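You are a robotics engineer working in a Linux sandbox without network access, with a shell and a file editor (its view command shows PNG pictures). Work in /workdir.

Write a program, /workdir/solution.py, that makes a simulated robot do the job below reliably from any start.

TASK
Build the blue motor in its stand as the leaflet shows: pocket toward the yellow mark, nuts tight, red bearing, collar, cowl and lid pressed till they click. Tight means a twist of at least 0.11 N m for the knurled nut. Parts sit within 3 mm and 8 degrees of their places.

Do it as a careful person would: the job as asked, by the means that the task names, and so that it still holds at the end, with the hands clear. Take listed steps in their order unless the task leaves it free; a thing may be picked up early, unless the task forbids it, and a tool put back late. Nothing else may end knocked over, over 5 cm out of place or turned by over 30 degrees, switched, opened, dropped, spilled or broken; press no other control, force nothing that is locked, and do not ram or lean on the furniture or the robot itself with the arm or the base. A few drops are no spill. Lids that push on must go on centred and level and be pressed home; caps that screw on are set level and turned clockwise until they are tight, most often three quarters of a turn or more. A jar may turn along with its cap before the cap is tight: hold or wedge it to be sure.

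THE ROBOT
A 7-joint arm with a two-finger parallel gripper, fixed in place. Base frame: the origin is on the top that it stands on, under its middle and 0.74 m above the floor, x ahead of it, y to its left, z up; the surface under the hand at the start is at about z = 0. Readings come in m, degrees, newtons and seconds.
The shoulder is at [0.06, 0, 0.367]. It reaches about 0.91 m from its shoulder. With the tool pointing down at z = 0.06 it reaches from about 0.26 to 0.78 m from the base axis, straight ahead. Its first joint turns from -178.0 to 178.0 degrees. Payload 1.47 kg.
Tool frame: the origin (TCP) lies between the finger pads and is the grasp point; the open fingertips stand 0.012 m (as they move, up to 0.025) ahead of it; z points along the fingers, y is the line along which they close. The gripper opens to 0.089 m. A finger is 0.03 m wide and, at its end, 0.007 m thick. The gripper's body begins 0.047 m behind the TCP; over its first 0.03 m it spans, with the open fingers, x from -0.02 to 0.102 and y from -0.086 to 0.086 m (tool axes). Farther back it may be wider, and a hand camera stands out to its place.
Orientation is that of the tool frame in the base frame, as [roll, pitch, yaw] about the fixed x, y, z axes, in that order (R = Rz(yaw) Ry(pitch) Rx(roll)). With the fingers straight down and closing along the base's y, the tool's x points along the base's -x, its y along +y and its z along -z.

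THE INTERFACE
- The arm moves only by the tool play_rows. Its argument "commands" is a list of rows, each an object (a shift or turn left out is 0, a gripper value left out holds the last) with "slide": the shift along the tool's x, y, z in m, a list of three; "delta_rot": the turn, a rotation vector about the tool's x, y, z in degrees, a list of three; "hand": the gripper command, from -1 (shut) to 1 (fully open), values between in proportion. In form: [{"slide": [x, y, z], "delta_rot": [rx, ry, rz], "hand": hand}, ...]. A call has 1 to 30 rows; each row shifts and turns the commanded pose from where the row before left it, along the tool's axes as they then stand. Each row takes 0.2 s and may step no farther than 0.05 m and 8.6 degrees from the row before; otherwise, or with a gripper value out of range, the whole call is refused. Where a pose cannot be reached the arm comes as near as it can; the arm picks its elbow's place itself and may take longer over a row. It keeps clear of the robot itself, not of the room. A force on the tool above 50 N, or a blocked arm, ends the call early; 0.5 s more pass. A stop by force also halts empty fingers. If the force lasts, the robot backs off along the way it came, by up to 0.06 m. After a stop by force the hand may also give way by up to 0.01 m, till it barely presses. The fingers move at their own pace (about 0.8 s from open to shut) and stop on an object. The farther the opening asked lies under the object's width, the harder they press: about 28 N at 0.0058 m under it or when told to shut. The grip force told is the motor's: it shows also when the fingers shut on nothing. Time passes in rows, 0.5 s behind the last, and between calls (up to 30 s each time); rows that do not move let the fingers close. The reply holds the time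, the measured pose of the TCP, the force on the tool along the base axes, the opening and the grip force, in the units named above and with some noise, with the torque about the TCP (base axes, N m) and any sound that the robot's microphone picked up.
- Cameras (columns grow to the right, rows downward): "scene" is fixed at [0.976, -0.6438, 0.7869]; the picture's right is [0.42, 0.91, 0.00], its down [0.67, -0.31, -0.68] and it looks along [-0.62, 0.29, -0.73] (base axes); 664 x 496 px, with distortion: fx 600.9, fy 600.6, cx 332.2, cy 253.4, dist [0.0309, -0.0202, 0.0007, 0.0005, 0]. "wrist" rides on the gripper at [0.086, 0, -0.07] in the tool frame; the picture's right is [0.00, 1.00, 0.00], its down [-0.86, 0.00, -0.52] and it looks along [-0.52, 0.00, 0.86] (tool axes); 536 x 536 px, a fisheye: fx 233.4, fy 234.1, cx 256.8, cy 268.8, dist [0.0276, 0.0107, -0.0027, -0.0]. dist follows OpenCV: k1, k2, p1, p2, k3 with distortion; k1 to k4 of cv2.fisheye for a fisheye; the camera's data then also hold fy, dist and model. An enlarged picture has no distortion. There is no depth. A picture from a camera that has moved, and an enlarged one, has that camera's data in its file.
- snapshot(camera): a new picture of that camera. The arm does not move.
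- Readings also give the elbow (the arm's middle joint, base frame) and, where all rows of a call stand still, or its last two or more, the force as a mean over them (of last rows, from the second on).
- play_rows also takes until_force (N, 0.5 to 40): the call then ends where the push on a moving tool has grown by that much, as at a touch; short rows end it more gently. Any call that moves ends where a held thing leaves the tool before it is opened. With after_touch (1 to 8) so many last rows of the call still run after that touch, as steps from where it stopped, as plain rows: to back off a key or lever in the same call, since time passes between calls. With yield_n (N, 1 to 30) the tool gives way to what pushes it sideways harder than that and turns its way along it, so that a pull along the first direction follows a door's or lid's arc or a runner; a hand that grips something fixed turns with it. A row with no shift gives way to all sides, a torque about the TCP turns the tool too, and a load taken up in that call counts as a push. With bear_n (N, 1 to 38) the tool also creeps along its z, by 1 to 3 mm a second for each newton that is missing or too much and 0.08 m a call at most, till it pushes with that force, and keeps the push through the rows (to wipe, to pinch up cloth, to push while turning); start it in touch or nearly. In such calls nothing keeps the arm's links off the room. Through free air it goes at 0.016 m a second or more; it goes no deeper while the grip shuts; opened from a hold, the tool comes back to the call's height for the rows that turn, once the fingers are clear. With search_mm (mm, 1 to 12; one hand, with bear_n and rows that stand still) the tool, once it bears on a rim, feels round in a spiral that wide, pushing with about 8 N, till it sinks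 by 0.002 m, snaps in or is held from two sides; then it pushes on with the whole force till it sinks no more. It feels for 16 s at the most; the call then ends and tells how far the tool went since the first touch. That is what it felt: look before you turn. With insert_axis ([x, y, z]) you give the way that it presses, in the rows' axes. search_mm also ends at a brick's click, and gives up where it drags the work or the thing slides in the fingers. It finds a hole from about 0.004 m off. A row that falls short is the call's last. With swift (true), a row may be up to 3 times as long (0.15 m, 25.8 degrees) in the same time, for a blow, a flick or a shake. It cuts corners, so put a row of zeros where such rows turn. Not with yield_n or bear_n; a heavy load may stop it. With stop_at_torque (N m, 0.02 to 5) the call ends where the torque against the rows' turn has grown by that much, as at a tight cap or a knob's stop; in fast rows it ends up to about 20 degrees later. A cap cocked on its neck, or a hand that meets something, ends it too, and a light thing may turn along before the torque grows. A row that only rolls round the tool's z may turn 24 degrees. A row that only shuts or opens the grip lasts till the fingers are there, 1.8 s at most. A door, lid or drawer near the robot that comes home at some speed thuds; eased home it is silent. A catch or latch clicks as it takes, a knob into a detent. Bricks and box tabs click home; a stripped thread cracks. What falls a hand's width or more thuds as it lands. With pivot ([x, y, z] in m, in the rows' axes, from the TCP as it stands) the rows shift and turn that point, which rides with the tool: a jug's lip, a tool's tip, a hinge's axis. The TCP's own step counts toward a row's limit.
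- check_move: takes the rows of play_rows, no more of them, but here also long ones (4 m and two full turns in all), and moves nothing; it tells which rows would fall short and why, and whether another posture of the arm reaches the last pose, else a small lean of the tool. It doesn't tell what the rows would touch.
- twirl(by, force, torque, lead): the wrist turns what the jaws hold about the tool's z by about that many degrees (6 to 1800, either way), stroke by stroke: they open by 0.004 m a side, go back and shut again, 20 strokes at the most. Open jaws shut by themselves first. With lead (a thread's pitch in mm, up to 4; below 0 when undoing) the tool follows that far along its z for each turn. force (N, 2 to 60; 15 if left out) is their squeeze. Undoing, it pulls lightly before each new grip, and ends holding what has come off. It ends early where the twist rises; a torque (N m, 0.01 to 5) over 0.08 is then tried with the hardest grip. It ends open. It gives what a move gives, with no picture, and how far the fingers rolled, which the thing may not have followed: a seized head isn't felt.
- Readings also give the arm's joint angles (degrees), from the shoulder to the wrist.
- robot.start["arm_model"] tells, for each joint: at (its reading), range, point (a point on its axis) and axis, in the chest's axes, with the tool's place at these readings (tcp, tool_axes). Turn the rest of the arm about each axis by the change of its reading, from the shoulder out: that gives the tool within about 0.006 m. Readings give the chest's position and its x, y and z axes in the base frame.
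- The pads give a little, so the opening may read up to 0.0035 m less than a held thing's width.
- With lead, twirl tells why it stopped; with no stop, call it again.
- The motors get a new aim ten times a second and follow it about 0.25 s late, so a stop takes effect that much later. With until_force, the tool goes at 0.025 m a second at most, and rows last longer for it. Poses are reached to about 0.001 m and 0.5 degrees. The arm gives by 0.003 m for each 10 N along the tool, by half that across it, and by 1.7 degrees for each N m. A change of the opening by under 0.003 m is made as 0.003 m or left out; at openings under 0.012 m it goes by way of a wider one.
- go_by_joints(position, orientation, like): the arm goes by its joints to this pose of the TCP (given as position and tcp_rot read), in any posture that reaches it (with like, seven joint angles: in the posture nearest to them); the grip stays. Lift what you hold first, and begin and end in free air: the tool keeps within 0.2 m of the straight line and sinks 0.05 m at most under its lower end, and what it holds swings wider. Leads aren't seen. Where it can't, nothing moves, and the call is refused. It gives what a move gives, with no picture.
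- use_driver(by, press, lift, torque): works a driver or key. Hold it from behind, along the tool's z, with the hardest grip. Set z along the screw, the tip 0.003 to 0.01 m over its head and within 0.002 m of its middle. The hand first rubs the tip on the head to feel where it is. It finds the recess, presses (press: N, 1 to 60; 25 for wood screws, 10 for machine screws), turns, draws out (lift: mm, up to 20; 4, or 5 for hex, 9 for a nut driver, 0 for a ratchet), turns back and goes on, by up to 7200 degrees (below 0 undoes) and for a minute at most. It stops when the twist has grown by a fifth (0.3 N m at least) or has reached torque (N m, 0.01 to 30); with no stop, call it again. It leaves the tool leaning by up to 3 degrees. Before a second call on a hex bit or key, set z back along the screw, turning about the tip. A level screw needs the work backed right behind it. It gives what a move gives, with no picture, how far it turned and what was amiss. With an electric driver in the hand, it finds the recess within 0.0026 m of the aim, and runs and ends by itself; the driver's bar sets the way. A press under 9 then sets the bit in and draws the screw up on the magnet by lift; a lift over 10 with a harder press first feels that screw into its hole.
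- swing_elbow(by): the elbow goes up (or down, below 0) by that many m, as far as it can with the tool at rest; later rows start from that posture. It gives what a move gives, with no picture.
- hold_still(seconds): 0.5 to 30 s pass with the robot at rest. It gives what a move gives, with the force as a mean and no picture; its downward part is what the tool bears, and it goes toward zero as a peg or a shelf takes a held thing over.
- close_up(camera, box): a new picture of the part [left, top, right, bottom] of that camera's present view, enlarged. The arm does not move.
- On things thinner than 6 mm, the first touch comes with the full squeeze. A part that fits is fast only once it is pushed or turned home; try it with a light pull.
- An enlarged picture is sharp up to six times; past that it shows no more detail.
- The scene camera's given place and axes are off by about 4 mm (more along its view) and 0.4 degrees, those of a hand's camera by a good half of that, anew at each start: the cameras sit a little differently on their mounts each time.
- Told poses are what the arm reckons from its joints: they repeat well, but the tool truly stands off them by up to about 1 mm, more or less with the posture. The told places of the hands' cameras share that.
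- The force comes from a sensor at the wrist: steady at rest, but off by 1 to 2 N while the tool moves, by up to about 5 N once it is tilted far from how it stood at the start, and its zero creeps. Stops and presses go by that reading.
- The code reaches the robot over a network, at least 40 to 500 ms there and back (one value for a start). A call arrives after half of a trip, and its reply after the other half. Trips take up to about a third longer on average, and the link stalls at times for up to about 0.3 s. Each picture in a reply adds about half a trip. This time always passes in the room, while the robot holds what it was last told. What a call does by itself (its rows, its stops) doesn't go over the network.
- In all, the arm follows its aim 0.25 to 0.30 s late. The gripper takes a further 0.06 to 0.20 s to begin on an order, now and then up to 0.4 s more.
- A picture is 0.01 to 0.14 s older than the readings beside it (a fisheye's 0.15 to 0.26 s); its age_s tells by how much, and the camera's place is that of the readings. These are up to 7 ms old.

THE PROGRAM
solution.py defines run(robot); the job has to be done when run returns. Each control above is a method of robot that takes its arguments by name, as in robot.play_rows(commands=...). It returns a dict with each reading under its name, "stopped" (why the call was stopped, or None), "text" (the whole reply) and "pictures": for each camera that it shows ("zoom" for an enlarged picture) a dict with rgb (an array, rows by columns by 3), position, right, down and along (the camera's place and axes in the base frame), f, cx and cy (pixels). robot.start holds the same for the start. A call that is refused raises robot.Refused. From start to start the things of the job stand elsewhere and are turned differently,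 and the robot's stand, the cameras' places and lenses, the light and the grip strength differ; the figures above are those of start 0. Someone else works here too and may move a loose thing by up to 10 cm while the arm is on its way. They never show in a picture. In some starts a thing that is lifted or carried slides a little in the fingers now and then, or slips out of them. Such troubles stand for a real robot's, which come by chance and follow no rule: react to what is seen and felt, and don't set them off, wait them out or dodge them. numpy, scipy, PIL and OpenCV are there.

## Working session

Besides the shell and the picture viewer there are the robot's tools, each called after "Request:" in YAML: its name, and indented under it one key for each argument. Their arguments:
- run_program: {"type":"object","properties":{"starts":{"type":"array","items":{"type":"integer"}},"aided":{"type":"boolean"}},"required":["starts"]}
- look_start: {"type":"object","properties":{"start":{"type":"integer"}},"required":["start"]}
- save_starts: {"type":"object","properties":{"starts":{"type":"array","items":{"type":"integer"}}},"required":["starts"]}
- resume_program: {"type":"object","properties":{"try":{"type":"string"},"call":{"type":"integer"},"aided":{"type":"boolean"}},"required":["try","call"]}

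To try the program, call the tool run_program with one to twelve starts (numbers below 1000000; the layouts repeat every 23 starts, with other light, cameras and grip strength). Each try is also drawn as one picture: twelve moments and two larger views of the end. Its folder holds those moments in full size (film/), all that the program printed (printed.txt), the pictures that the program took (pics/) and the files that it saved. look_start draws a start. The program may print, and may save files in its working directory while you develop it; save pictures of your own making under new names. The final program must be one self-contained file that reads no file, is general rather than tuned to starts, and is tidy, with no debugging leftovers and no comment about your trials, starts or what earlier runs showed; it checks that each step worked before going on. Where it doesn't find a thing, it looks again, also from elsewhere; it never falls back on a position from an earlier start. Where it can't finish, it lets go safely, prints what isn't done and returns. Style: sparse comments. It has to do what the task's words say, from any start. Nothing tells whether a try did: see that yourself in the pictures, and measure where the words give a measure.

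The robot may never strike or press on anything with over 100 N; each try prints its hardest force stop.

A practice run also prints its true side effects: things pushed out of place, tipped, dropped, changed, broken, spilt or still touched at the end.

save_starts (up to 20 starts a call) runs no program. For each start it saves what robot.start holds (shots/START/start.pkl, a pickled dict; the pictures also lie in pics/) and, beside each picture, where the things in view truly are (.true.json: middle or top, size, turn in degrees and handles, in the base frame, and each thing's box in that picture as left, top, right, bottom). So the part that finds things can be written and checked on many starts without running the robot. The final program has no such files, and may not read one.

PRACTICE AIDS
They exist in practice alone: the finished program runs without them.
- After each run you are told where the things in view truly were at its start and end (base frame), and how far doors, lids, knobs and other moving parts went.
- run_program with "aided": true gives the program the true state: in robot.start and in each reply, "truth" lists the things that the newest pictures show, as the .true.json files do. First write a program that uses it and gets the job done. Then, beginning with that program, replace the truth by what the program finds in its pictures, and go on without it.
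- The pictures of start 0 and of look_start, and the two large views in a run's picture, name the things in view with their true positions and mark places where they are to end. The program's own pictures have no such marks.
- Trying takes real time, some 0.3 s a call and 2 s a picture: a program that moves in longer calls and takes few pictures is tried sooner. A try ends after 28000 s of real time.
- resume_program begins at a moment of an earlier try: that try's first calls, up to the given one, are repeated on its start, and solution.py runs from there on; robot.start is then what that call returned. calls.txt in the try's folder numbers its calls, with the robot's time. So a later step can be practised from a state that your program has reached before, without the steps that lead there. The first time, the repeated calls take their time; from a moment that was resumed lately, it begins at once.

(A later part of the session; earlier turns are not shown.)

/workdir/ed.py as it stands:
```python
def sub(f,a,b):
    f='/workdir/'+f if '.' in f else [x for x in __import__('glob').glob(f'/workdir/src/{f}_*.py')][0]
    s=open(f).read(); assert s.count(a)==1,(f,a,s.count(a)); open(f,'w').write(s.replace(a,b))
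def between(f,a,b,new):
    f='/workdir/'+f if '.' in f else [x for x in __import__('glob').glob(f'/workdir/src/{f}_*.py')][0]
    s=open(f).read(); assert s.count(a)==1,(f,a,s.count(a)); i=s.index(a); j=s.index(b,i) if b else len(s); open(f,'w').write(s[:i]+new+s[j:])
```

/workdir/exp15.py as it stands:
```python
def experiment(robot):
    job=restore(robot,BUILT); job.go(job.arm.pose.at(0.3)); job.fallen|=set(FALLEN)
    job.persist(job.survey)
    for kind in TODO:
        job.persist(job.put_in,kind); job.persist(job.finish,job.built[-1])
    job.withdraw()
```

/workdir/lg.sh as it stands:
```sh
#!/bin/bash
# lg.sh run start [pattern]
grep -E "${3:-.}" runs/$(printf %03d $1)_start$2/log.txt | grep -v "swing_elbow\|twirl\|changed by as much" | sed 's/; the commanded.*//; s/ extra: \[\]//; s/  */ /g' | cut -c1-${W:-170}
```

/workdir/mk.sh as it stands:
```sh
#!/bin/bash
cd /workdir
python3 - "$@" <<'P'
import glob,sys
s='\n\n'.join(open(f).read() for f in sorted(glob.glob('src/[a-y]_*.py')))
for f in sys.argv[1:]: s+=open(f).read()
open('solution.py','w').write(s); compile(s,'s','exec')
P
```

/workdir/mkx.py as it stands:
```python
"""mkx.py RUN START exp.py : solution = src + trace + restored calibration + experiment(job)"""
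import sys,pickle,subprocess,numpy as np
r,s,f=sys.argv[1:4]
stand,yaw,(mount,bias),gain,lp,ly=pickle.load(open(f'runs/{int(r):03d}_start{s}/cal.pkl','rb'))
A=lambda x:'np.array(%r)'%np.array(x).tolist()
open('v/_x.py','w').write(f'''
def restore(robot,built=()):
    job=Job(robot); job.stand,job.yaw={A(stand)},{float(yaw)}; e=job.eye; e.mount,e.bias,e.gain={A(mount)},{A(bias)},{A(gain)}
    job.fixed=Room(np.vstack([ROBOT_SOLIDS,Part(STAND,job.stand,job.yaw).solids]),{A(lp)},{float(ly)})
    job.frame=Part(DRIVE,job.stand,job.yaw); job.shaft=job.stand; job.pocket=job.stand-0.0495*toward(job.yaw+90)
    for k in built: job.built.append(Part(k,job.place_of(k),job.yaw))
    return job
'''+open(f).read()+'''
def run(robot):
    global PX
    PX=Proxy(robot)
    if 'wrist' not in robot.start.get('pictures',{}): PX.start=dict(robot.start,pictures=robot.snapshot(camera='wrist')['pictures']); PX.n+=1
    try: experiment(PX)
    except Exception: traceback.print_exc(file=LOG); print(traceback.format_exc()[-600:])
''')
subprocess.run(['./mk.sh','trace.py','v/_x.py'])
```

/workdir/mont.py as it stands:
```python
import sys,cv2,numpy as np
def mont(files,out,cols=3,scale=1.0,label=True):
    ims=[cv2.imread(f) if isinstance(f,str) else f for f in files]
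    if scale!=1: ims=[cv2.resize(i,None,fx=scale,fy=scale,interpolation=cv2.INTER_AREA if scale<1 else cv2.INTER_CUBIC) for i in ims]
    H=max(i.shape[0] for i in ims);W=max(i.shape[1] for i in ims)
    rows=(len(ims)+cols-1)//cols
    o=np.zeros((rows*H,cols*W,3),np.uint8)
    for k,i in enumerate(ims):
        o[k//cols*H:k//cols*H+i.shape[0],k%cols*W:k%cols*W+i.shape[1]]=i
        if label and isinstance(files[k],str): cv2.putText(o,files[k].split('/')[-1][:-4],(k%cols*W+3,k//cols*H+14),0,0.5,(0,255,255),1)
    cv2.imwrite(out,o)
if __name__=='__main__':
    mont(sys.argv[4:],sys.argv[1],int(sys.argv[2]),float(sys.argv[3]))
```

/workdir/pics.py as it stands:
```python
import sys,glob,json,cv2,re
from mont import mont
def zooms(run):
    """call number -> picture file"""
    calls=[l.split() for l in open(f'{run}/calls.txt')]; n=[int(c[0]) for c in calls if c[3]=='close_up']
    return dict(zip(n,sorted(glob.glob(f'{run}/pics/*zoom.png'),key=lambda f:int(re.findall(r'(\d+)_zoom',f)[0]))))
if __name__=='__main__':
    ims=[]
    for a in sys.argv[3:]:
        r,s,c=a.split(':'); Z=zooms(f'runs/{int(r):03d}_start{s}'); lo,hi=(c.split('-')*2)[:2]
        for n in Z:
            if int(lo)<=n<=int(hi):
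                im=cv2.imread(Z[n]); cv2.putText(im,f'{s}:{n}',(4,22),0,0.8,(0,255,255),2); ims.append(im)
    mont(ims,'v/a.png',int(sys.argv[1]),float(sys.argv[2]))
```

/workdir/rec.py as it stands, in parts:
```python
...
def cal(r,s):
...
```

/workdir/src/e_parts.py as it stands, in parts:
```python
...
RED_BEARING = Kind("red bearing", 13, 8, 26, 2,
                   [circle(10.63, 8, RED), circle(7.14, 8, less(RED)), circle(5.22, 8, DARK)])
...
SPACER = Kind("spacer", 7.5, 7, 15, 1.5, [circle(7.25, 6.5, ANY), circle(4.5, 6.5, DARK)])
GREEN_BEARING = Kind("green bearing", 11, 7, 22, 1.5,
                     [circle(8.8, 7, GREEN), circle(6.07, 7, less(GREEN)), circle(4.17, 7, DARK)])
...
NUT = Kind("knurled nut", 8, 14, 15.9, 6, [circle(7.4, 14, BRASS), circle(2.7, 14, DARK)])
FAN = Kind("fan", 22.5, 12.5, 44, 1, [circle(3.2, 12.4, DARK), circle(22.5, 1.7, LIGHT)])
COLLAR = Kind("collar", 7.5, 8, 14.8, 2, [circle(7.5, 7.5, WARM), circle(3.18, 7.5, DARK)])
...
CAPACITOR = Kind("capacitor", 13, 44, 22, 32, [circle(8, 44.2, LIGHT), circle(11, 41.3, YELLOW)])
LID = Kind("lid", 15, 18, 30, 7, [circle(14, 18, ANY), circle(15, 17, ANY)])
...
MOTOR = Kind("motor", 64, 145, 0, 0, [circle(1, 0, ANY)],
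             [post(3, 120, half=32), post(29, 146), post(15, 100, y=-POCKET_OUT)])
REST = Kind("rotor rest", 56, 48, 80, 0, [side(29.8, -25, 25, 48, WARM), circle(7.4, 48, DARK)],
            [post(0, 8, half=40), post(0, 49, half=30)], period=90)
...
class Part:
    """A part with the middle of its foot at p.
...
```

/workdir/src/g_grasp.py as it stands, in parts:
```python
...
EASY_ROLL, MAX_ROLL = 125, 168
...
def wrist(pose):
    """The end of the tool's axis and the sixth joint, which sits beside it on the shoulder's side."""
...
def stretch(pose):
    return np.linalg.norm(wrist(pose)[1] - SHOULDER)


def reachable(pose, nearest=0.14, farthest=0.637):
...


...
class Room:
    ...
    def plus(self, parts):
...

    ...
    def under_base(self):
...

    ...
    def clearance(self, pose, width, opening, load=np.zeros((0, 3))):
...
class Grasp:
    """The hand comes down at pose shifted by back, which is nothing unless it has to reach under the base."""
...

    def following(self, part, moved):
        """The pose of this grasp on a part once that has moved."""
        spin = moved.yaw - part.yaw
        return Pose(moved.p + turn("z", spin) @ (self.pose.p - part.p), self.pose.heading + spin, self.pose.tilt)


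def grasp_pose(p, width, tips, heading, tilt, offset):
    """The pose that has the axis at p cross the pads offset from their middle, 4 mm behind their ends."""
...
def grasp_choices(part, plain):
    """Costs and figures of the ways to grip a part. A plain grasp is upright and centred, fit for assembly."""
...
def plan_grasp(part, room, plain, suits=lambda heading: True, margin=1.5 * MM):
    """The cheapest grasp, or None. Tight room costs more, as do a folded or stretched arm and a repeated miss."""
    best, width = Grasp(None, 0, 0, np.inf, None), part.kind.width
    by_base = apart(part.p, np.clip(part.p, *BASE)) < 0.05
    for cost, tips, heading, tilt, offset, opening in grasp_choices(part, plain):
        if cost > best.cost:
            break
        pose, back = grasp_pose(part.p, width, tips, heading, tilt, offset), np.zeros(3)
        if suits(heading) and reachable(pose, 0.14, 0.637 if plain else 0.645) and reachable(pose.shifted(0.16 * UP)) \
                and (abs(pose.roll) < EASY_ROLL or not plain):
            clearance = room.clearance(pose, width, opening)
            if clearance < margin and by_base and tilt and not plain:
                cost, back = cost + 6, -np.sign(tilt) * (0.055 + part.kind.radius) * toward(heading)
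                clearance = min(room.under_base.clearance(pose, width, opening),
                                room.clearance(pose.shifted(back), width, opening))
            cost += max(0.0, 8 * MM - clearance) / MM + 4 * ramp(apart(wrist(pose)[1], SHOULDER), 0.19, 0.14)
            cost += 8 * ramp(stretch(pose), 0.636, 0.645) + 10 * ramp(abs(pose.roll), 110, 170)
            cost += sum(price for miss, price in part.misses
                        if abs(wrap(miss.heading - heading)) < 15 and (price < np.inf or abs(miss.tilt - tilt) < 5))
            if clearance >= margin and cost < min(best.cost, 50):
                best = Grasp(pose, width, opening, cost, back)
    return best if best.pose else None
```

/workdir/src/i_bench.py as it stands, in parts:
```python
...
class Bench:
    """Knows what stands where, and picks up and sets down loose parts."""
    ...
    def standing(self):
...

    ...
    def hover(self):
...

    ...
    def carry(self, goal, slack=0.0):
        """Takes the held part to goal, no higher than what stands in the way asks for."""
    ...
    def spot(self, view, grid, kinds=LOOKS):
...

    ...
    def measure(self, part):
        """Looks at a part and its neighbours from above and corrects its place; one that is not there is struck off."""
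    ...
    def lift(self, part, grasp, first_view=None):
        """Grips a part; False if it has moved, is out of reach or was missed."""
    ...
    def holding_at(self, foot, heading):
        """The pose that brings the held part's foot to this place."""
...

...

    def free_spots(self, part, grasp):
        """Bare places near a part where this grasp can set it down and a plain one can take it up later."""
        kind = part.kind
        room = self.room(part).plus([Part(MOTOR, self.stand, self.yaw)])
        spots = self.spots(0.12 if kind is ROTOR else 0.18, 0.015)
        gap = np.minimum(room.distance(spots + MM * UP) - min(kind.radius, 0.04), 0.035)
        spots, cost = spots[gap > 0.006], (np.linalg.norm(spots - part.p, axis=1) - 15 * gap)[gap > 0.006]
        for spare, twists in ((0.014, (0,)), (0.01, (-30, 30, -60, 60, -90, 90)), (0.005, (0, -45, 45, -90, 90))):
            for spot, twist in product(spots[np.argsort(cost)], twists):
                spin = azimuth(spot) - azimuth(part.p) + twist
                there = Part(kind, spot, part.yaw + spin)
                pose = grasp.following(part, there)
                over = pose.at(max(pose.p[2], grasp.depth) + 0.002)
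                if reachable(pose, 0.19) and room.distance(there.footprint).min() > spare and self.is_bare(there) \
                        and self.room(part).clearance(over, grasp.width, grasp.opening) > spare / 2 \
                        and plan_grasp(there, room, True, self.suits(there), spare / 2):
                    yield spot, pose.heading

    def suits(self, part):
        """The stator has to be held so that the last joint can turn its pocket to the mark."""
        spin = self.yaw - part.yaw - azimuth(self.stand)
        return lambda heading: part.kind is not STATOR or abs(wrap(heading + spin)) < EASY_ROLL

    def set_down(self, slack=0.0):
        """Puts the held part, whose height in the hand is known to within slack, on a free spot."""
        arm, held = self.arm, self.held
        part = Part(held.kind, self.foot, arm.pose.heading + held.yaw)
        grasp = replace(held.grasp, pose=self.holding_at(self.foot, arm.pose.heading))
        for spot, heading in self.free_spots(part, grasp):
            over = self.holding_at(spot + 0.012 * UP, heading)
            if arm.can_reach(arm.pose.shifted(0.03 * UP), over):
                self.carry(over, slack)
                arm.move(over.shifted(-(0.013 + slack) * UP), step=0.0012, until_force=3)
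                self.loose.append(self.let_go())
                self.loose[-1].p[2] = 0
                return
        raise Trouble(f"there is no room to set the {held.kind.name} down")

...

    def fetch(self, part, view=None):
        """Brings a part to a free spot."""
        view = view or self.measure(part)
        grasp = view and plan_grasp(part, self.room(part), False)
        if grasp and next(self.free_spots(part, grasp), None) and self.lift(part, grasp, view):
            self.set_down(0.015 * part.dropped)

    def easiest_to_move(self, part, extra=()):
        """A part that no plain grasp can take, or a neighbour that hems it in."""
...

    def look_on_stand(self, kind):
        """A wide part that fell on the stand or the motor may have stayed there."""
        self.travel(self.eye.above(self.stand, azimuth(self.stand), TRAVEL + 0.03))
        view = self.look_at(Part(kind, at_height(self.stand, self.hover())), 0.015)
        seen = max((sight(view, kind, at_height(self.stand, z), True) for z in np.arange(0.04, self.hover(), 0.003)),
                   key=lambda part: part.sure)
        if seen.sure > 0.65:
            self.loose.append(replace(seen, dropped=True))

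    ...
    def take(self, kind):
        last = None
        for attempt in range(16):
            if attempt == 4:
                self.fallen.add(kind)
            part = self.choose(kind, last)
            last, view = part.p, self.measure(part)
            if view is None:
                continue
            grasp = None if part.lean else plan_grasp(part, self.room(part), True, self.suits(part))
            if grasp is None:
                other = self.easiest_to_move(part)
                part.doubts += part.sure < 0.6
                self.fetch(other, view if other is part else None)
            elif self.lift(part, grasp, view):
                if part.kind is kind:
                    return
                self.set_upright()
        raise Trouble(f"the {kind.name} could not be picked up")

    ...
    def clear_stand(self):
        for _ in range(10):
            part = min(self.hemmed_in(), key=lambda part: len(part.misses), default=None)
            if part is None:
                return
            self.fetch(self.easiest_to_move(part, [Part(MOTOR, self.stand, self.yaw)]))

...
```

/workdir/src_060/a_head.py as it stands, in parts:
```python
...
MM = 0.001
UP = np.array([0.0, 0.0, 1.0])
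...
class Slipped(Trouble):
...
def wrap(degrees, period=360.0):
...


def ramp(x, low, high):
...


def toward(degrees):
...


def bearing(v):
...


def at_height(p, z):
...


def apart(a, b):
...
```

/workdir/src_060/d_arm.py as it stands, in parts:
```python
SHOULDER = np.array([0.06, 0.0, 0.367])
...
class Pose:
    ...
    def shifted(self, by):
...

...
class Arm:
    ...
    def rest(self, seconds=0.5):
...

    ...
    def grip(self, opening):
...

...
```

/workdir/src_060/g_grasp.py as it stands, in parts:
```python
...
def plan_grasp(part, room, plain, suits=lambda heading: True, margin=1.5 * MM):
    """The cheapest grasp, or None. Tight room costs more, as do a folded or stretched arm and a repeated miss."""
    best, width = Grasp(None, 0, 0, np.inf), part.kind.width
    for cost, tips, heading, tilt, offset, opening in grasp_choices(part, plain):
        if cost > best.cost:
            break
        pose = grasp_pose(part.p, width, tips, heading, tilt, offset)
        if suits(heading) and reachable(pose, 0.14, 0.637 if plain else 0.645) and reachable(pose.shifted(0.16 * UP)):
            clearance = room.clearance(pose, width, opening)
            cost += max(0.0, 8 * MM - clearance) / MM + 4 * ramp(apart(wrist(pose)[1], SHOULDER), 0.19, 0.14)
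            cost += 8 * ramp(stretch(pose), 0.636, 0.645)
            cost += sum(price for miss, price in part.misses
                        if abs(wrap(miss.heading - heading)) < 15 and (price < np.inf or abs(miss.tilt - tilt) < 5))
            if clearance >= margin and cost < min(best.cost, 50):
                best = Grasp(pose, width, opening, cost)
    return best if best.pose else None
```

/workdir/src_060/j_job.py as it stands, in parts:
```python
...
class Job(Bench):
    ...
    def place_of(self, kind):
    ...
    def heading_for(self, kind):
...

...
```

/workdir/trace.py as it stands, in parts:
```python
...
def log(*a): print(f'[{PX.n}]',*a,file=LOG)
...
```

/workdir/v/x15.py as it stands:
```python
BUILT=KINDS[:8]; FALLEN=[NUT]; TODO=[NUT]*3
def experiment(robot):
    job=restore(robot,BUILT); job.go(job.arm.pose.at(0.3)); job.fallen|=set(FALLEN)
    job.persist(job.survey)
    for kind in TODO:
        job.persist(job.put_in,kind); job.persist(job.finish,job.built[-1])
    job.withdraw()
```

Request:
resume_program:
  try: "060_start1004"
  call: 477
  aided: true

```text
start 1004: the program ran to its end; ended at 1711 s after 359 calls; force stops 0; side effects: none; picture: runs/061_start1004/film.png
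truly, at the start (base frame, m): drive end shield middle [0.172, -0.39, 0.04], turned -82.0 degrees; blue motor stator middle [0.273, -0.306, 0.025], turned -93.0 degrees; cage rotor middle [0.49, -0.154, 0.064], turned -152.0 degrees; bearing spacer middle [0.52, -0.302, 0.004], turned 56.0 degrees; green sealed bearing middle [0.442, -0.342, 0.004], turned -39.0 degrees; fan end shield middle [0.726, -0.219, 0.009], turned -171.0 degrees; cooling fan middle [0.359, -0.205, 0.006], turned 179.0 degrees; little yellow capacitor middle [0.299, -0.143, 0.022], turned 123.0 degrees; red sealed bearing middle [0.545, -0.352, 0.004], turned -46.0 degrees; knurled nut middle [0.08, -0.328, 0.007], turned 51.0 degrees; knurled nut middle [0.492, -0.427, 0.007], turned -87.0 degrees; knurled nut middle [0.617, -0.269, 0.007], turned -141.0 degrees; knurled nut middle [0.199, -0.215, 0.007], turned 40.0 degrees; fan collar middle [0.714, -0.322, 0.004], turned -100.0 degrees; blue fan cowl middle [0.803, -0.318, 0.018], turned 137.0 degrees; pocket lid middle [0.532, -0.053, 0.009], turned -145.0 degrees
truly, at the end (base frame, m): drive end shield middle [0.45, -0.225, 0.08], turned -91.0 degrees; blue motor stator middle [0.45, -0.242, 0.074], turned -2.0 degrees; cage rotor middle [0.45, -0.225, 0.074], turned -133.0 degrees; green sealed bearing middle [0.451, -0.225, 0.101], turned 9.0 degrees; fan end shield middle [0.451, -0.225, 0.105], turned 178.0 degrees; cooling fan middle [0.269, -0.209, 0.006], turned 168.0 degrees; little yellow capacitor middle [0.299, -0.143, 0.022], turned 123.0 degrees; knurled nut middle [0.476, -0.252, 0.114], turned 110.0 degrees; knurled nut middle [0.423, -0.251, 0.114], turned -129.0 degrees; knurled nut middle [0.477, -0.199,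 0.114], turned -169.0 degrees; knurled nut middle [0.424, -0.198, 0.114], turned 70.0 degrees; fan collar middle [0.714, -0.322, 0.004], turned -100.0 degrees; blue fan cowl middle [0.803, -0.318, 0.018], turned 137.0 degrees; pocket lid middle [0.532, -0.053, 0.009], turned -145.0 degrees; rotor rest middle [0.61, -0.165, 0.024], turned 0.0 degrees; leaflet middle [0.476, 0.106, 0.133], turned -6.0 degrees
```

```bash
cd /workdir && W=170 ./lg.sh 61 1004 "measure|lift|set_down|TROUBLE" | head -14; (echo "BUILT=KINDS[:4]; FALLEN=[SPACER]; TODO=[SPACER]"; cat exp15.py) > v/x15.py; python3 mkx.py 60 1005 v/x15.py
```

```text
[115] measure knurled nut LYING 136 [ 34.8 -190.5 0. ] 0.78 TRUE [ 35.3 -191.1 8. ] z[-0.003, 0.019] tilt90 yaw-134.0
[125] lift knurled nut [ 34.8 -190.5 0. ] cost 0.0 tilt 0 roll 0 w 15.6 [-0.6 -0. 25.2] 
[132] set_down [ 29.4 -180.1 0. ]
[138] measure knurled nut LYING 46 [ 29.3 -180. 0. ] 1.00 TRUE [ 29.3 -180.1 8. ] z[-0.003, 0.019] tilt90 yaw136.0
[153] lift knurled nut [ 29.3 -180. 0. ] cost 1.5 tilt 60 roll 92 w 15.6 [-16.9 0. 24.9] 
[162] set_down [ 29.8 -180.1 0. ]
[168] measure knurled nut [ 32.6 -174.8 0. ] 1.00 TRUE [ 33.3 -175.1 7. ] z[0.0, 0.014] tilt0 yaw-167.0
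[180] lift knurled nut [ 32.6 -174.8 0. ] cost 0.0 tilt 0 roll 0 w 15.6 [ 0.2 0. 30.9] 
[230] measure knurled nut [-250.6 9.8 0. ] 0.96 TRUE [-250.9 9.7 7. ] z[0.0, 0.014] tilt0 yaw40.0
[247] lift knurled nut [-250.6 9.6 0. ] cost 0.8 tilt 0 roll 0 w 16.0 [-0.4 -0. 31.4] 
[301] measure knurled nut [-370.3 -103.6 0. ] 1.00 TRUE [-369.8 -103.4 7. ] z[0.0, 0.014] tilt0 yaw51.0
[313] lift knurled nut [-370.4 -103.6 0. ] cost 0.0 tilt 0 roll 0 w 16.0 [-0.7 -0. 31.2] 
```

Request:
resume_program:
  try: "060_start1005"
  call: 338
  aided: true

```text
start 1005: the program ran to its end; ended at 593 s after 116 calls; force stops 0; side effects: none; picture: runs/062_start1005/film.png
truly, at the start (base frame, m): drive end shield middle [0.272, -0.028, 0.04], turned -84.0 degrees; blue motor stator middle [0.118, -0.222, 0.025], turned -173.0 degrees; cage rotor middle [0.592, 0.019, 0.064], turned -143.0 degrees; bearing spacer middle [0.376, -0.14, 0.004], turned -94.0 degrees; green sealed bearing middle [0.509, 0.035, 0.004], turned 16.0 degrees; fan end shield middle [0.584, -0.224, 0.009], turned -65.0 degrees; cooling fan middle [0.385, -0.014, 0.006], turned 167.0 degrees; little yellow capacitor middle [0.527, -0.063, 0.022], turned 73.0 degrees; red sealed bearing middle [0.322, -0.177, 0.004], turned 131.0 degrees; knurled nut middle [0.299, -0.228, 0.007], turned -62.0 degrees; knurled nut middle [0.324, -0.284, 0.007], turned -35.0 degrees; knurled nut middle [0.479, -0.252, 0.007], turned -70.0 degrees; knurled nut middle [0.658, -0.179, 0.007], turned 84.0 degrees; fan collar middle [0.375, -0.196, 0.004], turned 49.0 degrees; blue fan cowl middle [0.7, -0.253, 0.018], turned -134.0 degrees; pocket lid middle [0.202, -0.189, 0.009], turned 86.0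 degrees
truly, at the end (base frame, m): drive end shield middle [0.449, -0.125, 0.08], turned -90.0 degrees; blue motor stator middle [0.45, -0.141, 0.074], turned 1.0 degrees; cage rotor middle [0.45, -0.124, 0.074], turned -145.0 degrees; bearing spacer middle [0.45, -0.124, 0.094], turned -53.0 degrees; green sealed bearing middle [0.509, 0.035, 0.004], turned 16.0 degrees; fan end shield middle [0.584, -0.224, 0.009], turned -65.0 degrees; cooling fan middle [0.385, -0.014, 0.006], turned 167.0 degrees; little yellow capacitor middle [0.527, -0.063, 0.022], turned 73.0 degrees; knurled nut middle [0.299, -0.228, 0.007], turned -62.0 degrees; knurled nut middle [0.324, -0.284, 0.007], turned -35.0 degrees; knurled nut middle [0.479, -0.252, 0.007], turned -70.0 degrees; knurled nut middle [0.658, -0.179, 0.007], turned 84.0 degrees; fan collar middle [0.36, -0.23, 0.004], turned 44.0 degrees; blue fan cowl middle [0.7, -0.253, 0.018], turned -134.0 degrees; pocket lid middle [0.202, -0.189, 0.009], turned 86.0 degrees; rotor rest middle [0.61, -0.065, 0.024], turned 0.0 degrees
```

```bash
cd /workdir && W=170 ./lg.sh 62 1005 "measure|lift|set_down|TROUBLE|DONE|\*" | head -14; (echo "BUILT=KINDS[:1]; FALLEN=[]; TODO=[RED_BEARING]"; cat exp15.py) > v/x15.py; python3 mkx.py 60 1006 v/x15.py
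```

```text
[34] measure spacer [-75.1 14.5 0. ] 0.94 TRUE [-75.6 15.4 4. ] z[0.0, 0.007] tilt0 yaw-69.0 extra: [('space', 0.52, [-40.0, 42.0])]
[48] lift spacer [-73.7 14. 0. ] cost 14.8 tilt 30 roll 20 w 14.8 [-14. -0. 27.1] 
[78] set_down [ 14.7 120.1 0. ]
[89] measure spacer [ 13.4 120.9 0. ] 1.00 TRUE [ 13. 120.8 4. ] z[0.0, 0.007] tilt0 yaw-50.0 extra: [('space', 0.52, [-40.0, 42.0])]
[101] lift spacer [ 13.2 120.3 0. ] cost 0.0 tilt 0 roll 0 w 14.8 [-0.2 -0. 26.7] 
[115] DONE spacer t 592 shaft [-0.3 0.4 0. ]
```

Request:
resume_program:
  try: "060_start1006"
  call: 174
  aided: true

```text
start 1006: the program ran to its end; ended at 1093 s after 524 calls; force stops 0; side effects: none; picture: runs/063_start1006/film.png
truly, at the start (base frame, m): drive end shield middle [0.29, 0.065, 0.04], turned -32.0 degrees; blue motor stator middle [0.29, 0.204, 0.025], turned 124.0 degrees; cage rotor middle [0.45, 0.343, 0.064], turned -3.0 degrees; bearing spacer middle [0.196, 0.428, 0.004], turned -107.0 degrees; green sealed bearing middle [0.291, 0.468, 0.004], turned 88.0 degrees; fan end shield middle [0.505, 0.58, 0.009], turned 7.0 degrees; cooling fan middle [0.686, 0.522, 0.006], turned -75.0 degrees; little yellow capacitor middle [0.117, 0.245, 0.022], turned 126.0 degrees; red sealed bearing middle [0.197, 0.253, 0.004], turned -92.0 degrees; knurled nut middle [0.27, 0.418, 0.007], turned 73.0 degrees; knurled nut middle [0.456, 0.258, 0.007], turned 27.0 degrees; knurled nut middle [0.487, 0.411, 0.007], turned -6.0 degrees; knurled nut middle [0.472, 0.498, 0.007], turned -171.0 degrees; fan collar middle [0.337, 0.152, 0.004], turned -54.0 degrees; blue fan cowl middle [0.605, 0.482, 0.018], turned -23.0 degrees; pocket lid middle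 [0.116, 0.4, 0.009], turned 78.0 degrees
truly, at the end (base frame, m): drive end shield middle [0.301, 0.336, 0.08], turned 45.0 degrees; blue motor stator middle [0.29, 0.204, 0.025], turned 124.0 degrees; cage rotor middle [0.45, 0.343, 0.064], turned -3.0 degrees; bearing spacer middle [0.196, 0.428, 0.004], turned -107.0 degrees; green sealed bearing middle [0.291, 0.468, 0.004], turned 88.0 degrees; fan end shield middle [0.505, 0.58, 0.009], turned 7.0 degrees; cooling fan middle [0.686, 0.522, 0.006], turned -75.0 degrees; little yellow capacitor middle [0.109, 0.272, 0.022], turned 132.0 degrees; red sealed bearing middle [0.114, 0.205, 0.004], turned -81.0 degrees; knurled nut middle [0.236, 0.463, 0.007], turned 78.0 degrees; knurled nut middle [0.456, 0.258, 0.007], turned 27.0 degrees; knurled nut middle [0.487, 0.411, 0.007], turned -6.0 degrees; knurled nut middle [0.472, 0.498, 0.007], turned -171.0 degrees; fan collar middle [0.337, 0.152, 0.004], turned -54.0 degrees; blue fan cowl middle [0.605, 0.482, 0.018], turned -23.0 degrees; pocket lid middle [0.116, 0.4, 0.009], turned 78.0 degrees
ne 1923, in run
    try: experiment(PX)
         ~~~~~~~~~~^^^^
  File "solution.py", line 1916, in experiment
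    job.persist(job.put_in,kind); job.persist(job.finish,job.built[-1])
    ~~~~~~~~~~~^^^^^^^^^^^^^^^^^
  File "solution.py", line 1601, in persist
    return step(*args)
  File "solution.py", line 1633, in put_in
    heading = self.bring(kind)
  File "solution.py", line 1660, in bring
    self.take(kind)
    ~~~~~~~~~^^^^^^
  File "solution.py", line 1482, in take
    raise Trouble(f"the {kind.name} could not be picked up")
<run_path>.Trouble: the red bearing could not be picked up
```

```bash
cd /workdir && W=170 ./lg.sh 63 1006 "measure|lift|set_down|TROUBLE|DONE|\*|survey" | head -14
```

```text
[28] survey [299.6 335.4 0. ] 45.2 mount [-3.1 2.6 3.4 4.3 4.9 3.2] [-1.2 -0.8 0. 0.8 1.5 0. ] gain [1.13, 1.08, 1.07] colla:0.98 capac:0.97 stato:0.78 red b:0.70 lid:0.7
[34] measure red bearing [-224. 39.3 0. ] 0.90 TRUE [-223.3 39.9 4. ] z[0.0, 0.008] tilt0 yaw-81.0
[39] measure capacitor [-179.9 89.5 0. ] 0.99 TRUE [-179.3 89.2 22. ] z[0.0, 0.044] tilt0 yaw129.0
[53] lift capacitor [-179.3 89.3 0. ] cost 0.0 tilt 0 roll 0 w 22.0 [ 0.3 0. 57.7] 
[59] set_down [-180.1 89.8 0. ]
[67] measure red bearing [-223.9 39.2 0. ] 0.94 TRUE [-223.3 39.9 4. ] z[0.0, 0.008] tilt0 yaw-81.0
[72] measure capacitor [-181. 89.4 0. ] 1.00 TRUE [-180. 89.9 22. ] z[0.0, 0.044] tilt0 yaw129.0
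[87] lift capacitor [-180.9 89.3 0. ] cost 0.0 tilt 0 roll 0 w 22.0 [ 0.3 0. 57.5] 
[93] set_down [-180.1 89.9 0. ]
[101] measure red bearing [-223.8 39.3 0. ] 0.94 TRUE [-223.3 39.9 4. ] z[0.0, 0.008] tilt0 yaw-81.0
[106] measure capacitor [-179.9 89.9 0. ] 1.00 TRUE [-178.6 89.9 22. ] z[0.0, 0.044] tilt0 yaw129.0
[119] lift capacitor [-179.7 89.8 0. ] cost 0.0 tilt 0 roll 0 w 22.0 [-0.1 -0. 57.8] 
[125] set_down [-179.8 90.6 0. ]
[132] measure red bearing [-223.8 39.5 0. ] 0.94 TRUE [-223.3 39.9 4. ] z[0.0, 0.008] tilt0 yaw-81.0
```

```bash
cd /workdir && cat > v/t.py <<'E'
from rec import *
stand,yaw,_,_,fixed=cal(60,1006); part=Part(RED_BEARING,np.array([0.114,0.205,0]))
room=fixed; w=part.kind.width; out=[]
for cost,tips,heading,tilt,offset,opening in grasp_choices(part,False):
    if not tilt or opening>w+0.01: continue
    pose=grasp_pose(part.p,w,tips,heading,tilt,offset)
    if not (reachable(pose,0.14,0.645)): continue
    back=-np.sign(tilt)*(0.055+part.kind.radius)*toward(heading)
    c=room.under_base.clearance(pose,w,opening); c2=room.clearance(pose.shifted(back),w,opening)
    if c>0: out.append((round(pose.roll),tilt,round(c*1000,1),round(c2*1000,1),reachable(pose.shifted(0.16*UP))))
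print(out)
print(plan_grasp(part,room,False))
E
PYTHONPATH=. python3 v/t.py; python3 pics.py 1 1 63:1006:32; python3 - <<'E'
import cv2,glob
f=sorted(glob.glob('/workdir/runs/063_start1006/film/*'))
print(f[-3:])
E
```

```text
['/workdir/runs/063_start1006/film/09_822s.png', '/workdir/runs/063_start1006/film/10_961s.png', '/workdir/runs/063_start1006/film/11_1093s.png']Traceback (most recent call last):
  File "/workdir/v/t.py", line 1, in <module>
    from rec import *
  File "/workdir/rec.py", line 1, in <module>
    from dev import *
  File "/workdir/dev.py", line 2, in <module>
    for f in sorted(glob.glob('/workdir/src/[a-y]_*.py')): exec(compile(open(f).read(),f,'exec'))
                                                           ~~~~^^^^^^^^^^^^^^^^^^^^^^^^^^^^^^^^^^
  File "/workdir/src/a_head.py", line 11, in <module>
    import cv2
ModuleNotFoundError: No module named 'cv2'
```

View /workdir/runs/063_start1006/film.png

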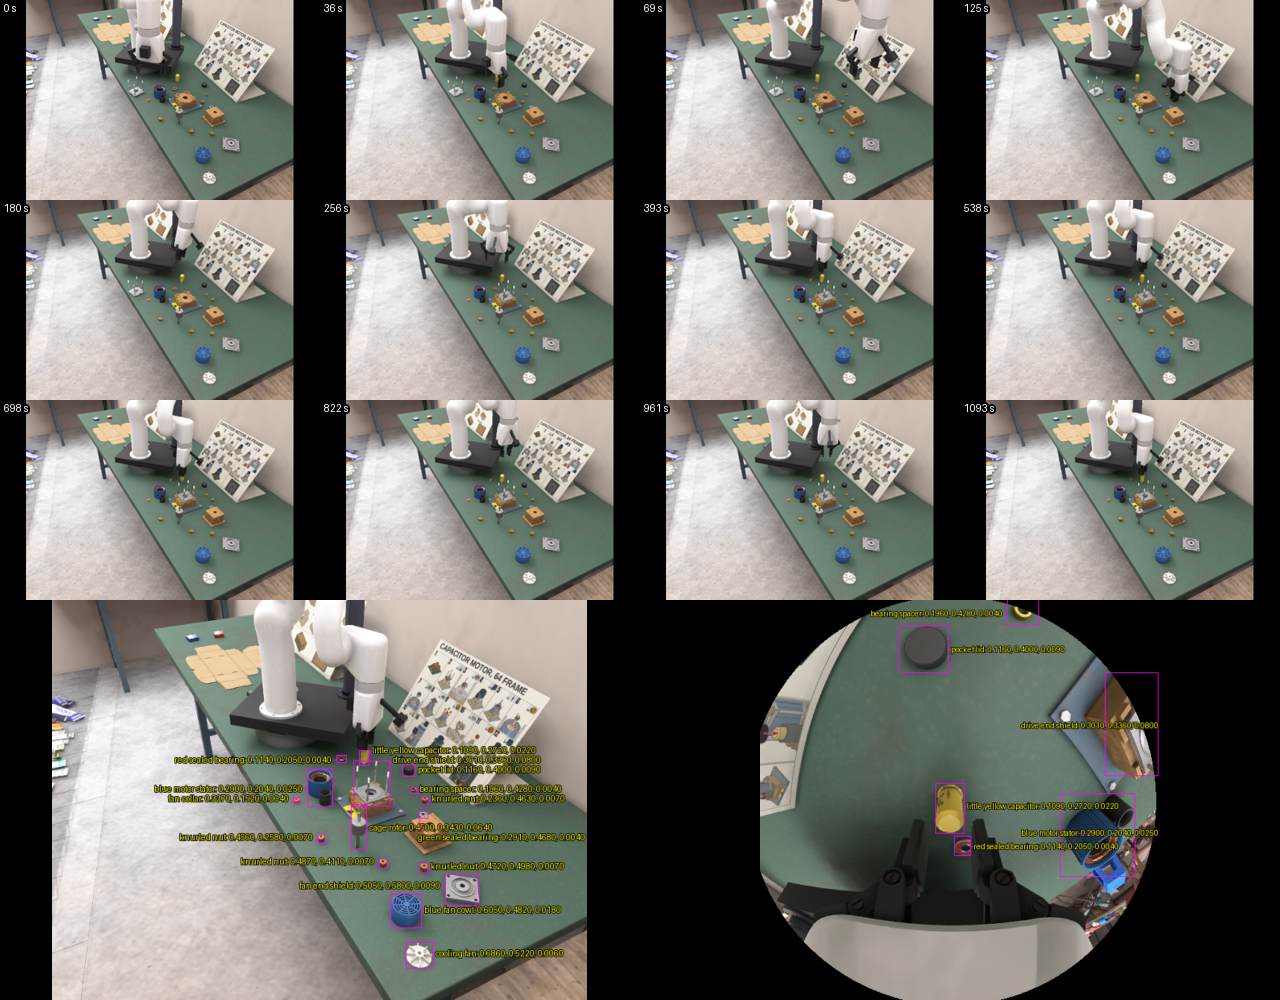

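```bash
cd /workdir && PYTHONPATH=.:$PYTHONPATH python3 v/t.py
```

```text
[(-161, 52, np.float64(4.2), np.float64(25.0), np.True_), (161, 52, np.float64(0.5), np.float64(6.5), np.True_), (-167, 52, np.float64(8.9), np.float64(25.0), np.True_), (167, 52, np.float64(2.2), np.float64(5.2), np.True_), (133, 60, np.float64(8.2), np.float64(0.0), np.True_), (142, 60, np.float64(7.2), 0.0, np.True_), (-152, 60, np.float64(4.1), np.float64(-14.7), np.True_), (152, 60, np.float64(7.9), 0.0, np.True_), (-161, 60, np.float64(14.4), np.float64(8.4), np.True_), (161, 60, np.float64(9.5), np.float64(0.0), np.True_), (-167, 60, np.float64(16.6), np.float64(25.0), np.True_), (167, 60, np.float64(10.6), np.float64(0.0), np.True_)]
Grasp(pose=Pose(p=array([0.113, 0.218, 0.027]), heading=np.float64(-84.75731932588542), tilt=60), width=np.float64(0.026000000000000002), opening=np.float64(0.039), cost=np.float64(25.933282570234695), back=array([-0.006,  0.068, -0.   ]))
```

```bash
cd /workdir && cat > v/e1.py <<'E'
from ed import *
sub('g','''    def following(self, part, moved):''','''    def clearance(self, room):
        way = [(room, 1), (room.under_base, 0.5), (room.under_base, 0)] if self.back.any() else [(room, 0)]
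        return min(room.clearance(self.pose.shifted(t * self.back), self.width, self.opening) for room, t in way)

    def following(self, part, moved):''')
between('g','''        pose, back = grasp_pose(part.p, width, tips, heading, tilt, offset), np.zeros(3)''',None,'''        pose = grasp_pose(part.p, width, tips, heading, tilt, offset)
        if suits(heading) and reachable(pose, 0.14, 0.637 if plain else 0.645) and reachable(pose.shifted(0.16 * UP)) \\
                and (abs(pose.roll) < EASY_ROLL or not plain):
            grasp = Grasp(pose, width, opening, cost, np.zeros(3))
            clearance = grasp.clearance(room)
            if clearance < margin and by_base and tilt and not plain:
                grasp.back = -np.sign(tilt) * (0.055 + part.kind.radius) * toward(heading)
                cost, clearance = cost + 6, grasp.clearance(room)
            cost += max(0.0, 8 * MM - clearance) / MM + 4 * ramp(apart(wrist(pose)[1], SHOULDER), 0.19, 0.14)
            cost += 8 * ramp(stretch(pose), 0.636, 0.645) + 10 * ramp(abs(pose.roll), 110, 170)
            cost += sum(price for miss, price in part.misses
                        if abs(wrap(miss.heading - heading)) < 15 and (price < np.inf or abs(miss.tilt - tilt) < 5))
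            if clearance >= margin and cost < min(best.cost, 50):
                best = replace(grasp, cost=cost)
    return best if best.pose else None
''')
sub('i','''    def free_spots(self, part, grasp):
        """Bare places near a part where this grasp can set it down and a plain one can take it up later."""
''','''    def free_spots(self, part, grasp, wish=None):
        """Bare places near a part where this grasp can set it down and a plain one can take it up later.

        They lie out of the way of the grasp wish.
        """
''')
sub('i','''                        and plan_grasp(there, room, True, self.suits(there), spare / 2):
''','''                        and not (wish and self.hinders(there, wish)) \\
                        and plan_grasp(there, room, True, self.suits(there), spare / 2):
''')
sub('i','''    def suits(self, part):''','''    def hinders(self, part, grasp):
        return grasp.clearance(self.fixed.plus([part])) < min(grasp.clearance(self.fixed), 0.008)

    def suits(self, part):''')
sub('i','def set_down(self, slack=0.0):','def set_down(self, slack=0.0, wish=None):')
sub('i','for spot, heading in self.free_spots(part, grasp):','for spot, heading in self.free_spots(part, grasp, wish):')
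between('i','''    def fetch(self, part, view=None):''','''    def look_on_stand(''','''    def easiest_to_move(self, part, extra):
        """The part itself, or a neighbour that hems it in and the grasp that would then take it."""
        def option(other):
            grasp = plan_grasp(other, self.room(other), False)
            if grasp is None or other is part:
                return grasp.cost if grasp else np.inf, other, None
            room = self.room(part, other).plus(extra)
            if not part.lean and (wish := plan_grasp(part, room, True, self.suits(part), 0.003)):
                return grasp.cost + 2, other, wish
            if wish := plan_grasp(part, room, False):
                return grasp.cost + 6 + wish.cost, other, wish
            return grasp.cost + (60 if ideal and self.hinders(other, ideal) else np.inf), other, ideal

        own = option(part)
        if own[0] < 4:
            return own[1:]
        movable = [other for other in self.standing() if other.kind is not REST and other is not part]
        ideal = plan_grasp(part, self.room(part, *movable), False)
        near = [other for other in movable if apart(other.p, part.p) < 0.16 or ideal and self.hinders(other, ideal)]
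        return min([own, *map(option, near)], key=lambda option: option[0])[1:]

    def make_way(self, part, view=None, extra=()):
        """Brings a part that no plain grasp can take, or a neighbour of it, to a free spot."""
        other, wish = self.easiest_to_move(part, extra)
        view = other is part and view or self.measure(other)
        grasp = view and plan_grasp(other, self.room(other), False)
        if grasp and next(self.free_spots(other, grasp, wish), None) and self.lift(other, grasp, view):
            self.set_down(0.015 * other.dropped, wish)

''')
sub('i','''                other = self.easiest_to_move(part)
                part.doubts += part.sure < 0.6
                self.fetch(other, view if other is part else None)
''','''                part.doubts += part.sure < 0.6
                self.make_way(part, view)
''')
sub('i','self.fetch(self.easiest_to_move(part, [Part(MOTOR, self.stand, self.yaw)]))','self.make_way(part, extra=[Part(MOTOR, self.stand, self.yaw)])')
E
PYTHONPATH=. python3 v/e1.py && (echo "BUILT=KINDS[:1]; FALLEN=[]; TODO=[RED_BEARING]"; cat exp15.py) > v/x15.py; python3 mkx.py 60 1006 v/x15.py
```

```text
(no output)
```

```bash
cd /workdir && cat > v/e1.py <<'E'
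from ed import *
sub('i','''            return grasp.cost + (60 if ideal and self.hinders(other, ideal) else np.inf), other, ideal
''','''            needless = not (ideal and self.hinders(other, ideal))
            return grasp.cost + 60 * (1 + needless) + 100 * apart(part.p, other.p), other, ideal
''')
sub('i','key=lambda option: option[0])[1:]','key=lambda choice: choice[0])[1:]')
E
PYTHONPATH=. python3 v/e1.py && (echo "BUILT=KINDS[:1]; FALLEN=[]; TODO=[RED_BEARING]"; cat exp15.py) > v/x15.py; python3 mkx.py 60 1006 v/x15.py
```

```text
(no output)
```

Request:
resume_program:
  try: "060_start1006"
  call: 174
  aided: true

```text
start 1006: the program ran to its end; ended at 551 s after 165 calls; force stops 0; side effects: none; picture: runs/064_start1006/film.png
truly, at the start (base frame, m): drive end shield middle [0.29, 0.065, 0.04], turned -32.0 degrees; blue motor stator middle [0.29, 0.204, 0.025], turned 124.0 degrees; cage rotor middle [0.45, 0.343, 0.064], turned -3.0 degrees; bearing spacer middle [0.196, 0.428, 0.004], turned -107.0 degrees; green sealed bearing middle [0.291, 0.468, 0.004], turned 88.0 degrees; fan end shield middle [0.505, 0.58, 0.009], turned 7.0 degrees; cooling fan middle [0.686, 0.522, 0.006], turned -75.0 degrees; little yellow capacitor middle [0.117, 0.245, 0.022], turned 126.0 degrees; red sealed bearing middle [0.197, 0.253, 0.004], turned -92.0 degrees; knurled nut middle [0.27, 0.418, 0.007], turned 73.0 degrees; knurled nut middle [0.456, 0.258, 0.007], turned 27.0 degrees; knurled nut middle [0.487, 0.411, 0.007], turned -6.0 degrees; knurled nut middle [0.472, 0.498, 0.007], turned -171.0 degrees; fan collar middle [0.337, 0.152, 0.004], turned -54.0 degrees; blue fan cowl middle [0.605, 0.482, 0.018],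 turned -23.0 degrees; pocket lid middle [0.116, 0.4, 0.009], turned 78.0 degrees
truly, at the end (base frame, m): drive end shield middle [0.301, 0.336, 0.08], turned 45.0 degrees; blue motor stator middle [0.29, 0.204, 0.025], turned 124.0 degrees; cage rotor middle [0.45, 0.343, 0.064], turned -3.0 degrees; bearing spacer middle [0.196, 0.428, 0.004], turned -107.0 degrees; green sealed bearing middle [0.291, 0.468, 0.004], turned 88.0 degrees; fan end shield middle [0.505, 0.58, 0.009], turned 7.0 degrees; cooling fan middle [0.686, 0.522, 0.006], turned -75.0 degrees; little yellow capacitor middle [0.025, 0.271, 0.022], turned 147.0 degrees; red sealed bearing middle [0.301, 0.336, 0.048], turned -96.0 degrees; knurled nut middle [0.236, 0.463, 0.007], turned 78.0 degrees; knurled nut middle [0.456, 0.258, 0.007], turned 27.0 degrees; knurled nut middle [0.487, 0.411, 0.007], turned -6.0 degrees; knurled nut middle [0.472, 0.498, 0.007], turned -171.0 degrees; fan collar middle [0.337, 0.152, 0.004], turned -54.0 degrees; blue fan cowl middle [0.605, 0.482, 0.018], turned -23.0 degrees; pocket lid middle [0.116, 0.4, 0.009], turned 78.0 degrees
```

```bash
cd /workdir && W=150 ./lg.sh 64 1006 "measure|lift|set_down|TROUBLE|DONE|\*" | head -24
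```

```text
[34] measure red bearing [-223.8 39.4 0. ] 0.94 TRUE [-223.3 39.9 4. ] z[0.0, 0.008] tilt0 yaw-81.0
[39] measure capacitor [-180.2 89.4 0. ] 0.99 TRUE [-179.3 89.2 22. ] z[0.0, 0.044] tilt0 yaw129.0
[51] lift capacitor [-179.6 89.2 0. ] cost 0.0 tilt 0 roll 0 w 22.0 [ 0.2 0. 58.1] 
[60] set_down [-239.8 150. 0. ]
[68] measure red bearing [-223.8 39.3 0. ] 0.94 TRUE [-223.3 39.9 4. ] z[0.0, 0.008] tilt0 yaw-81.0
[93] lift red bearing [-224.1 39.5 0. ] cost 26.2 tilt 52 roll -167 w 25.6 [-17.3 0. 26.3] 
[94] * check_move {} would fall short: row 8, 9, 10, 11, 12, 13, 14, 15, 16, 17, 18 (row 8: the arm would meet the robot's body; short by 0.001 m and 
[103] set_down [-180.3 89.9 0. ]
[113] measure red bearing [-180.1 90. 0. ] 1.00 TRUE [-179.3 90.6 4. ] z[0.0, 0.008] tilt0 yaw-50.0
[130] lift red bearing [-180. 90. 0.] cost 0.2 tilt 0 roll 10 w 26.0 [-0.2 -0. 26.5] 
[159] * play_rows {'bear_n': 25, 'yield_n': 8} mean force: [-4.54, -7.04, 24.33] | heard: snap
[164] DONE red bearing t 548 shaft [0. 0. 0.]
```

```bash
cd /workdir && cp -r src src_064 && cat > stress2.py <<'E'

RNG=None; DROPS={}
_take=Bench.take
def take(s,kind):
    global RNG
    RNG=RNG or np.random.default_rng(int(s.stand[0]*1e7))
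    _take(s,kind); key=(kind,len(s.built))
    if kind in (RED_BEARING,SPACER,GREEN_BEARING,NUT,FAN,COLLAR,CAPACITOR,LID) and key not in DROPS:
        DROPS[key]=1
        if RNG.random()<0.4:
            a=s.arm; off=RNG.uniform(0.05,0.1)*toward(RNG.choice([bearing(s.foot-s.stand),s.yaw+90,s.yaw,s.yaw+180])+RNG.uniform(-25,25))
            s.carry(s.holding_at(at_height(s.stand+off,s.hover()),s.heading_for(kind)))
            a.holding=0; a.grip(a.opening+0.008); a.rest(1.0); a.grip(0)
            raise Slipped('test')
Bench.take=take
_put=Job.put_in
def put_in(s,kind):
    try: _put(s,kind)
    except (Slipped,Blocked): raise
    except Trouble as t:
        if kind not in (NUT,COLLAR): raise
        log('TROUBLE GIVEN UP',t); print('gave up',t); s.built.append(Part(kind,s.place_of(kind),0,sure=-1))
Job.put_in=put_in
_fin=Job.finish
Job.finish=lambda s,p: None if p.sure==-1 else _fin(s,p)
E
./mk.sh trace.py stress2.py
```

```text
(no output)
```

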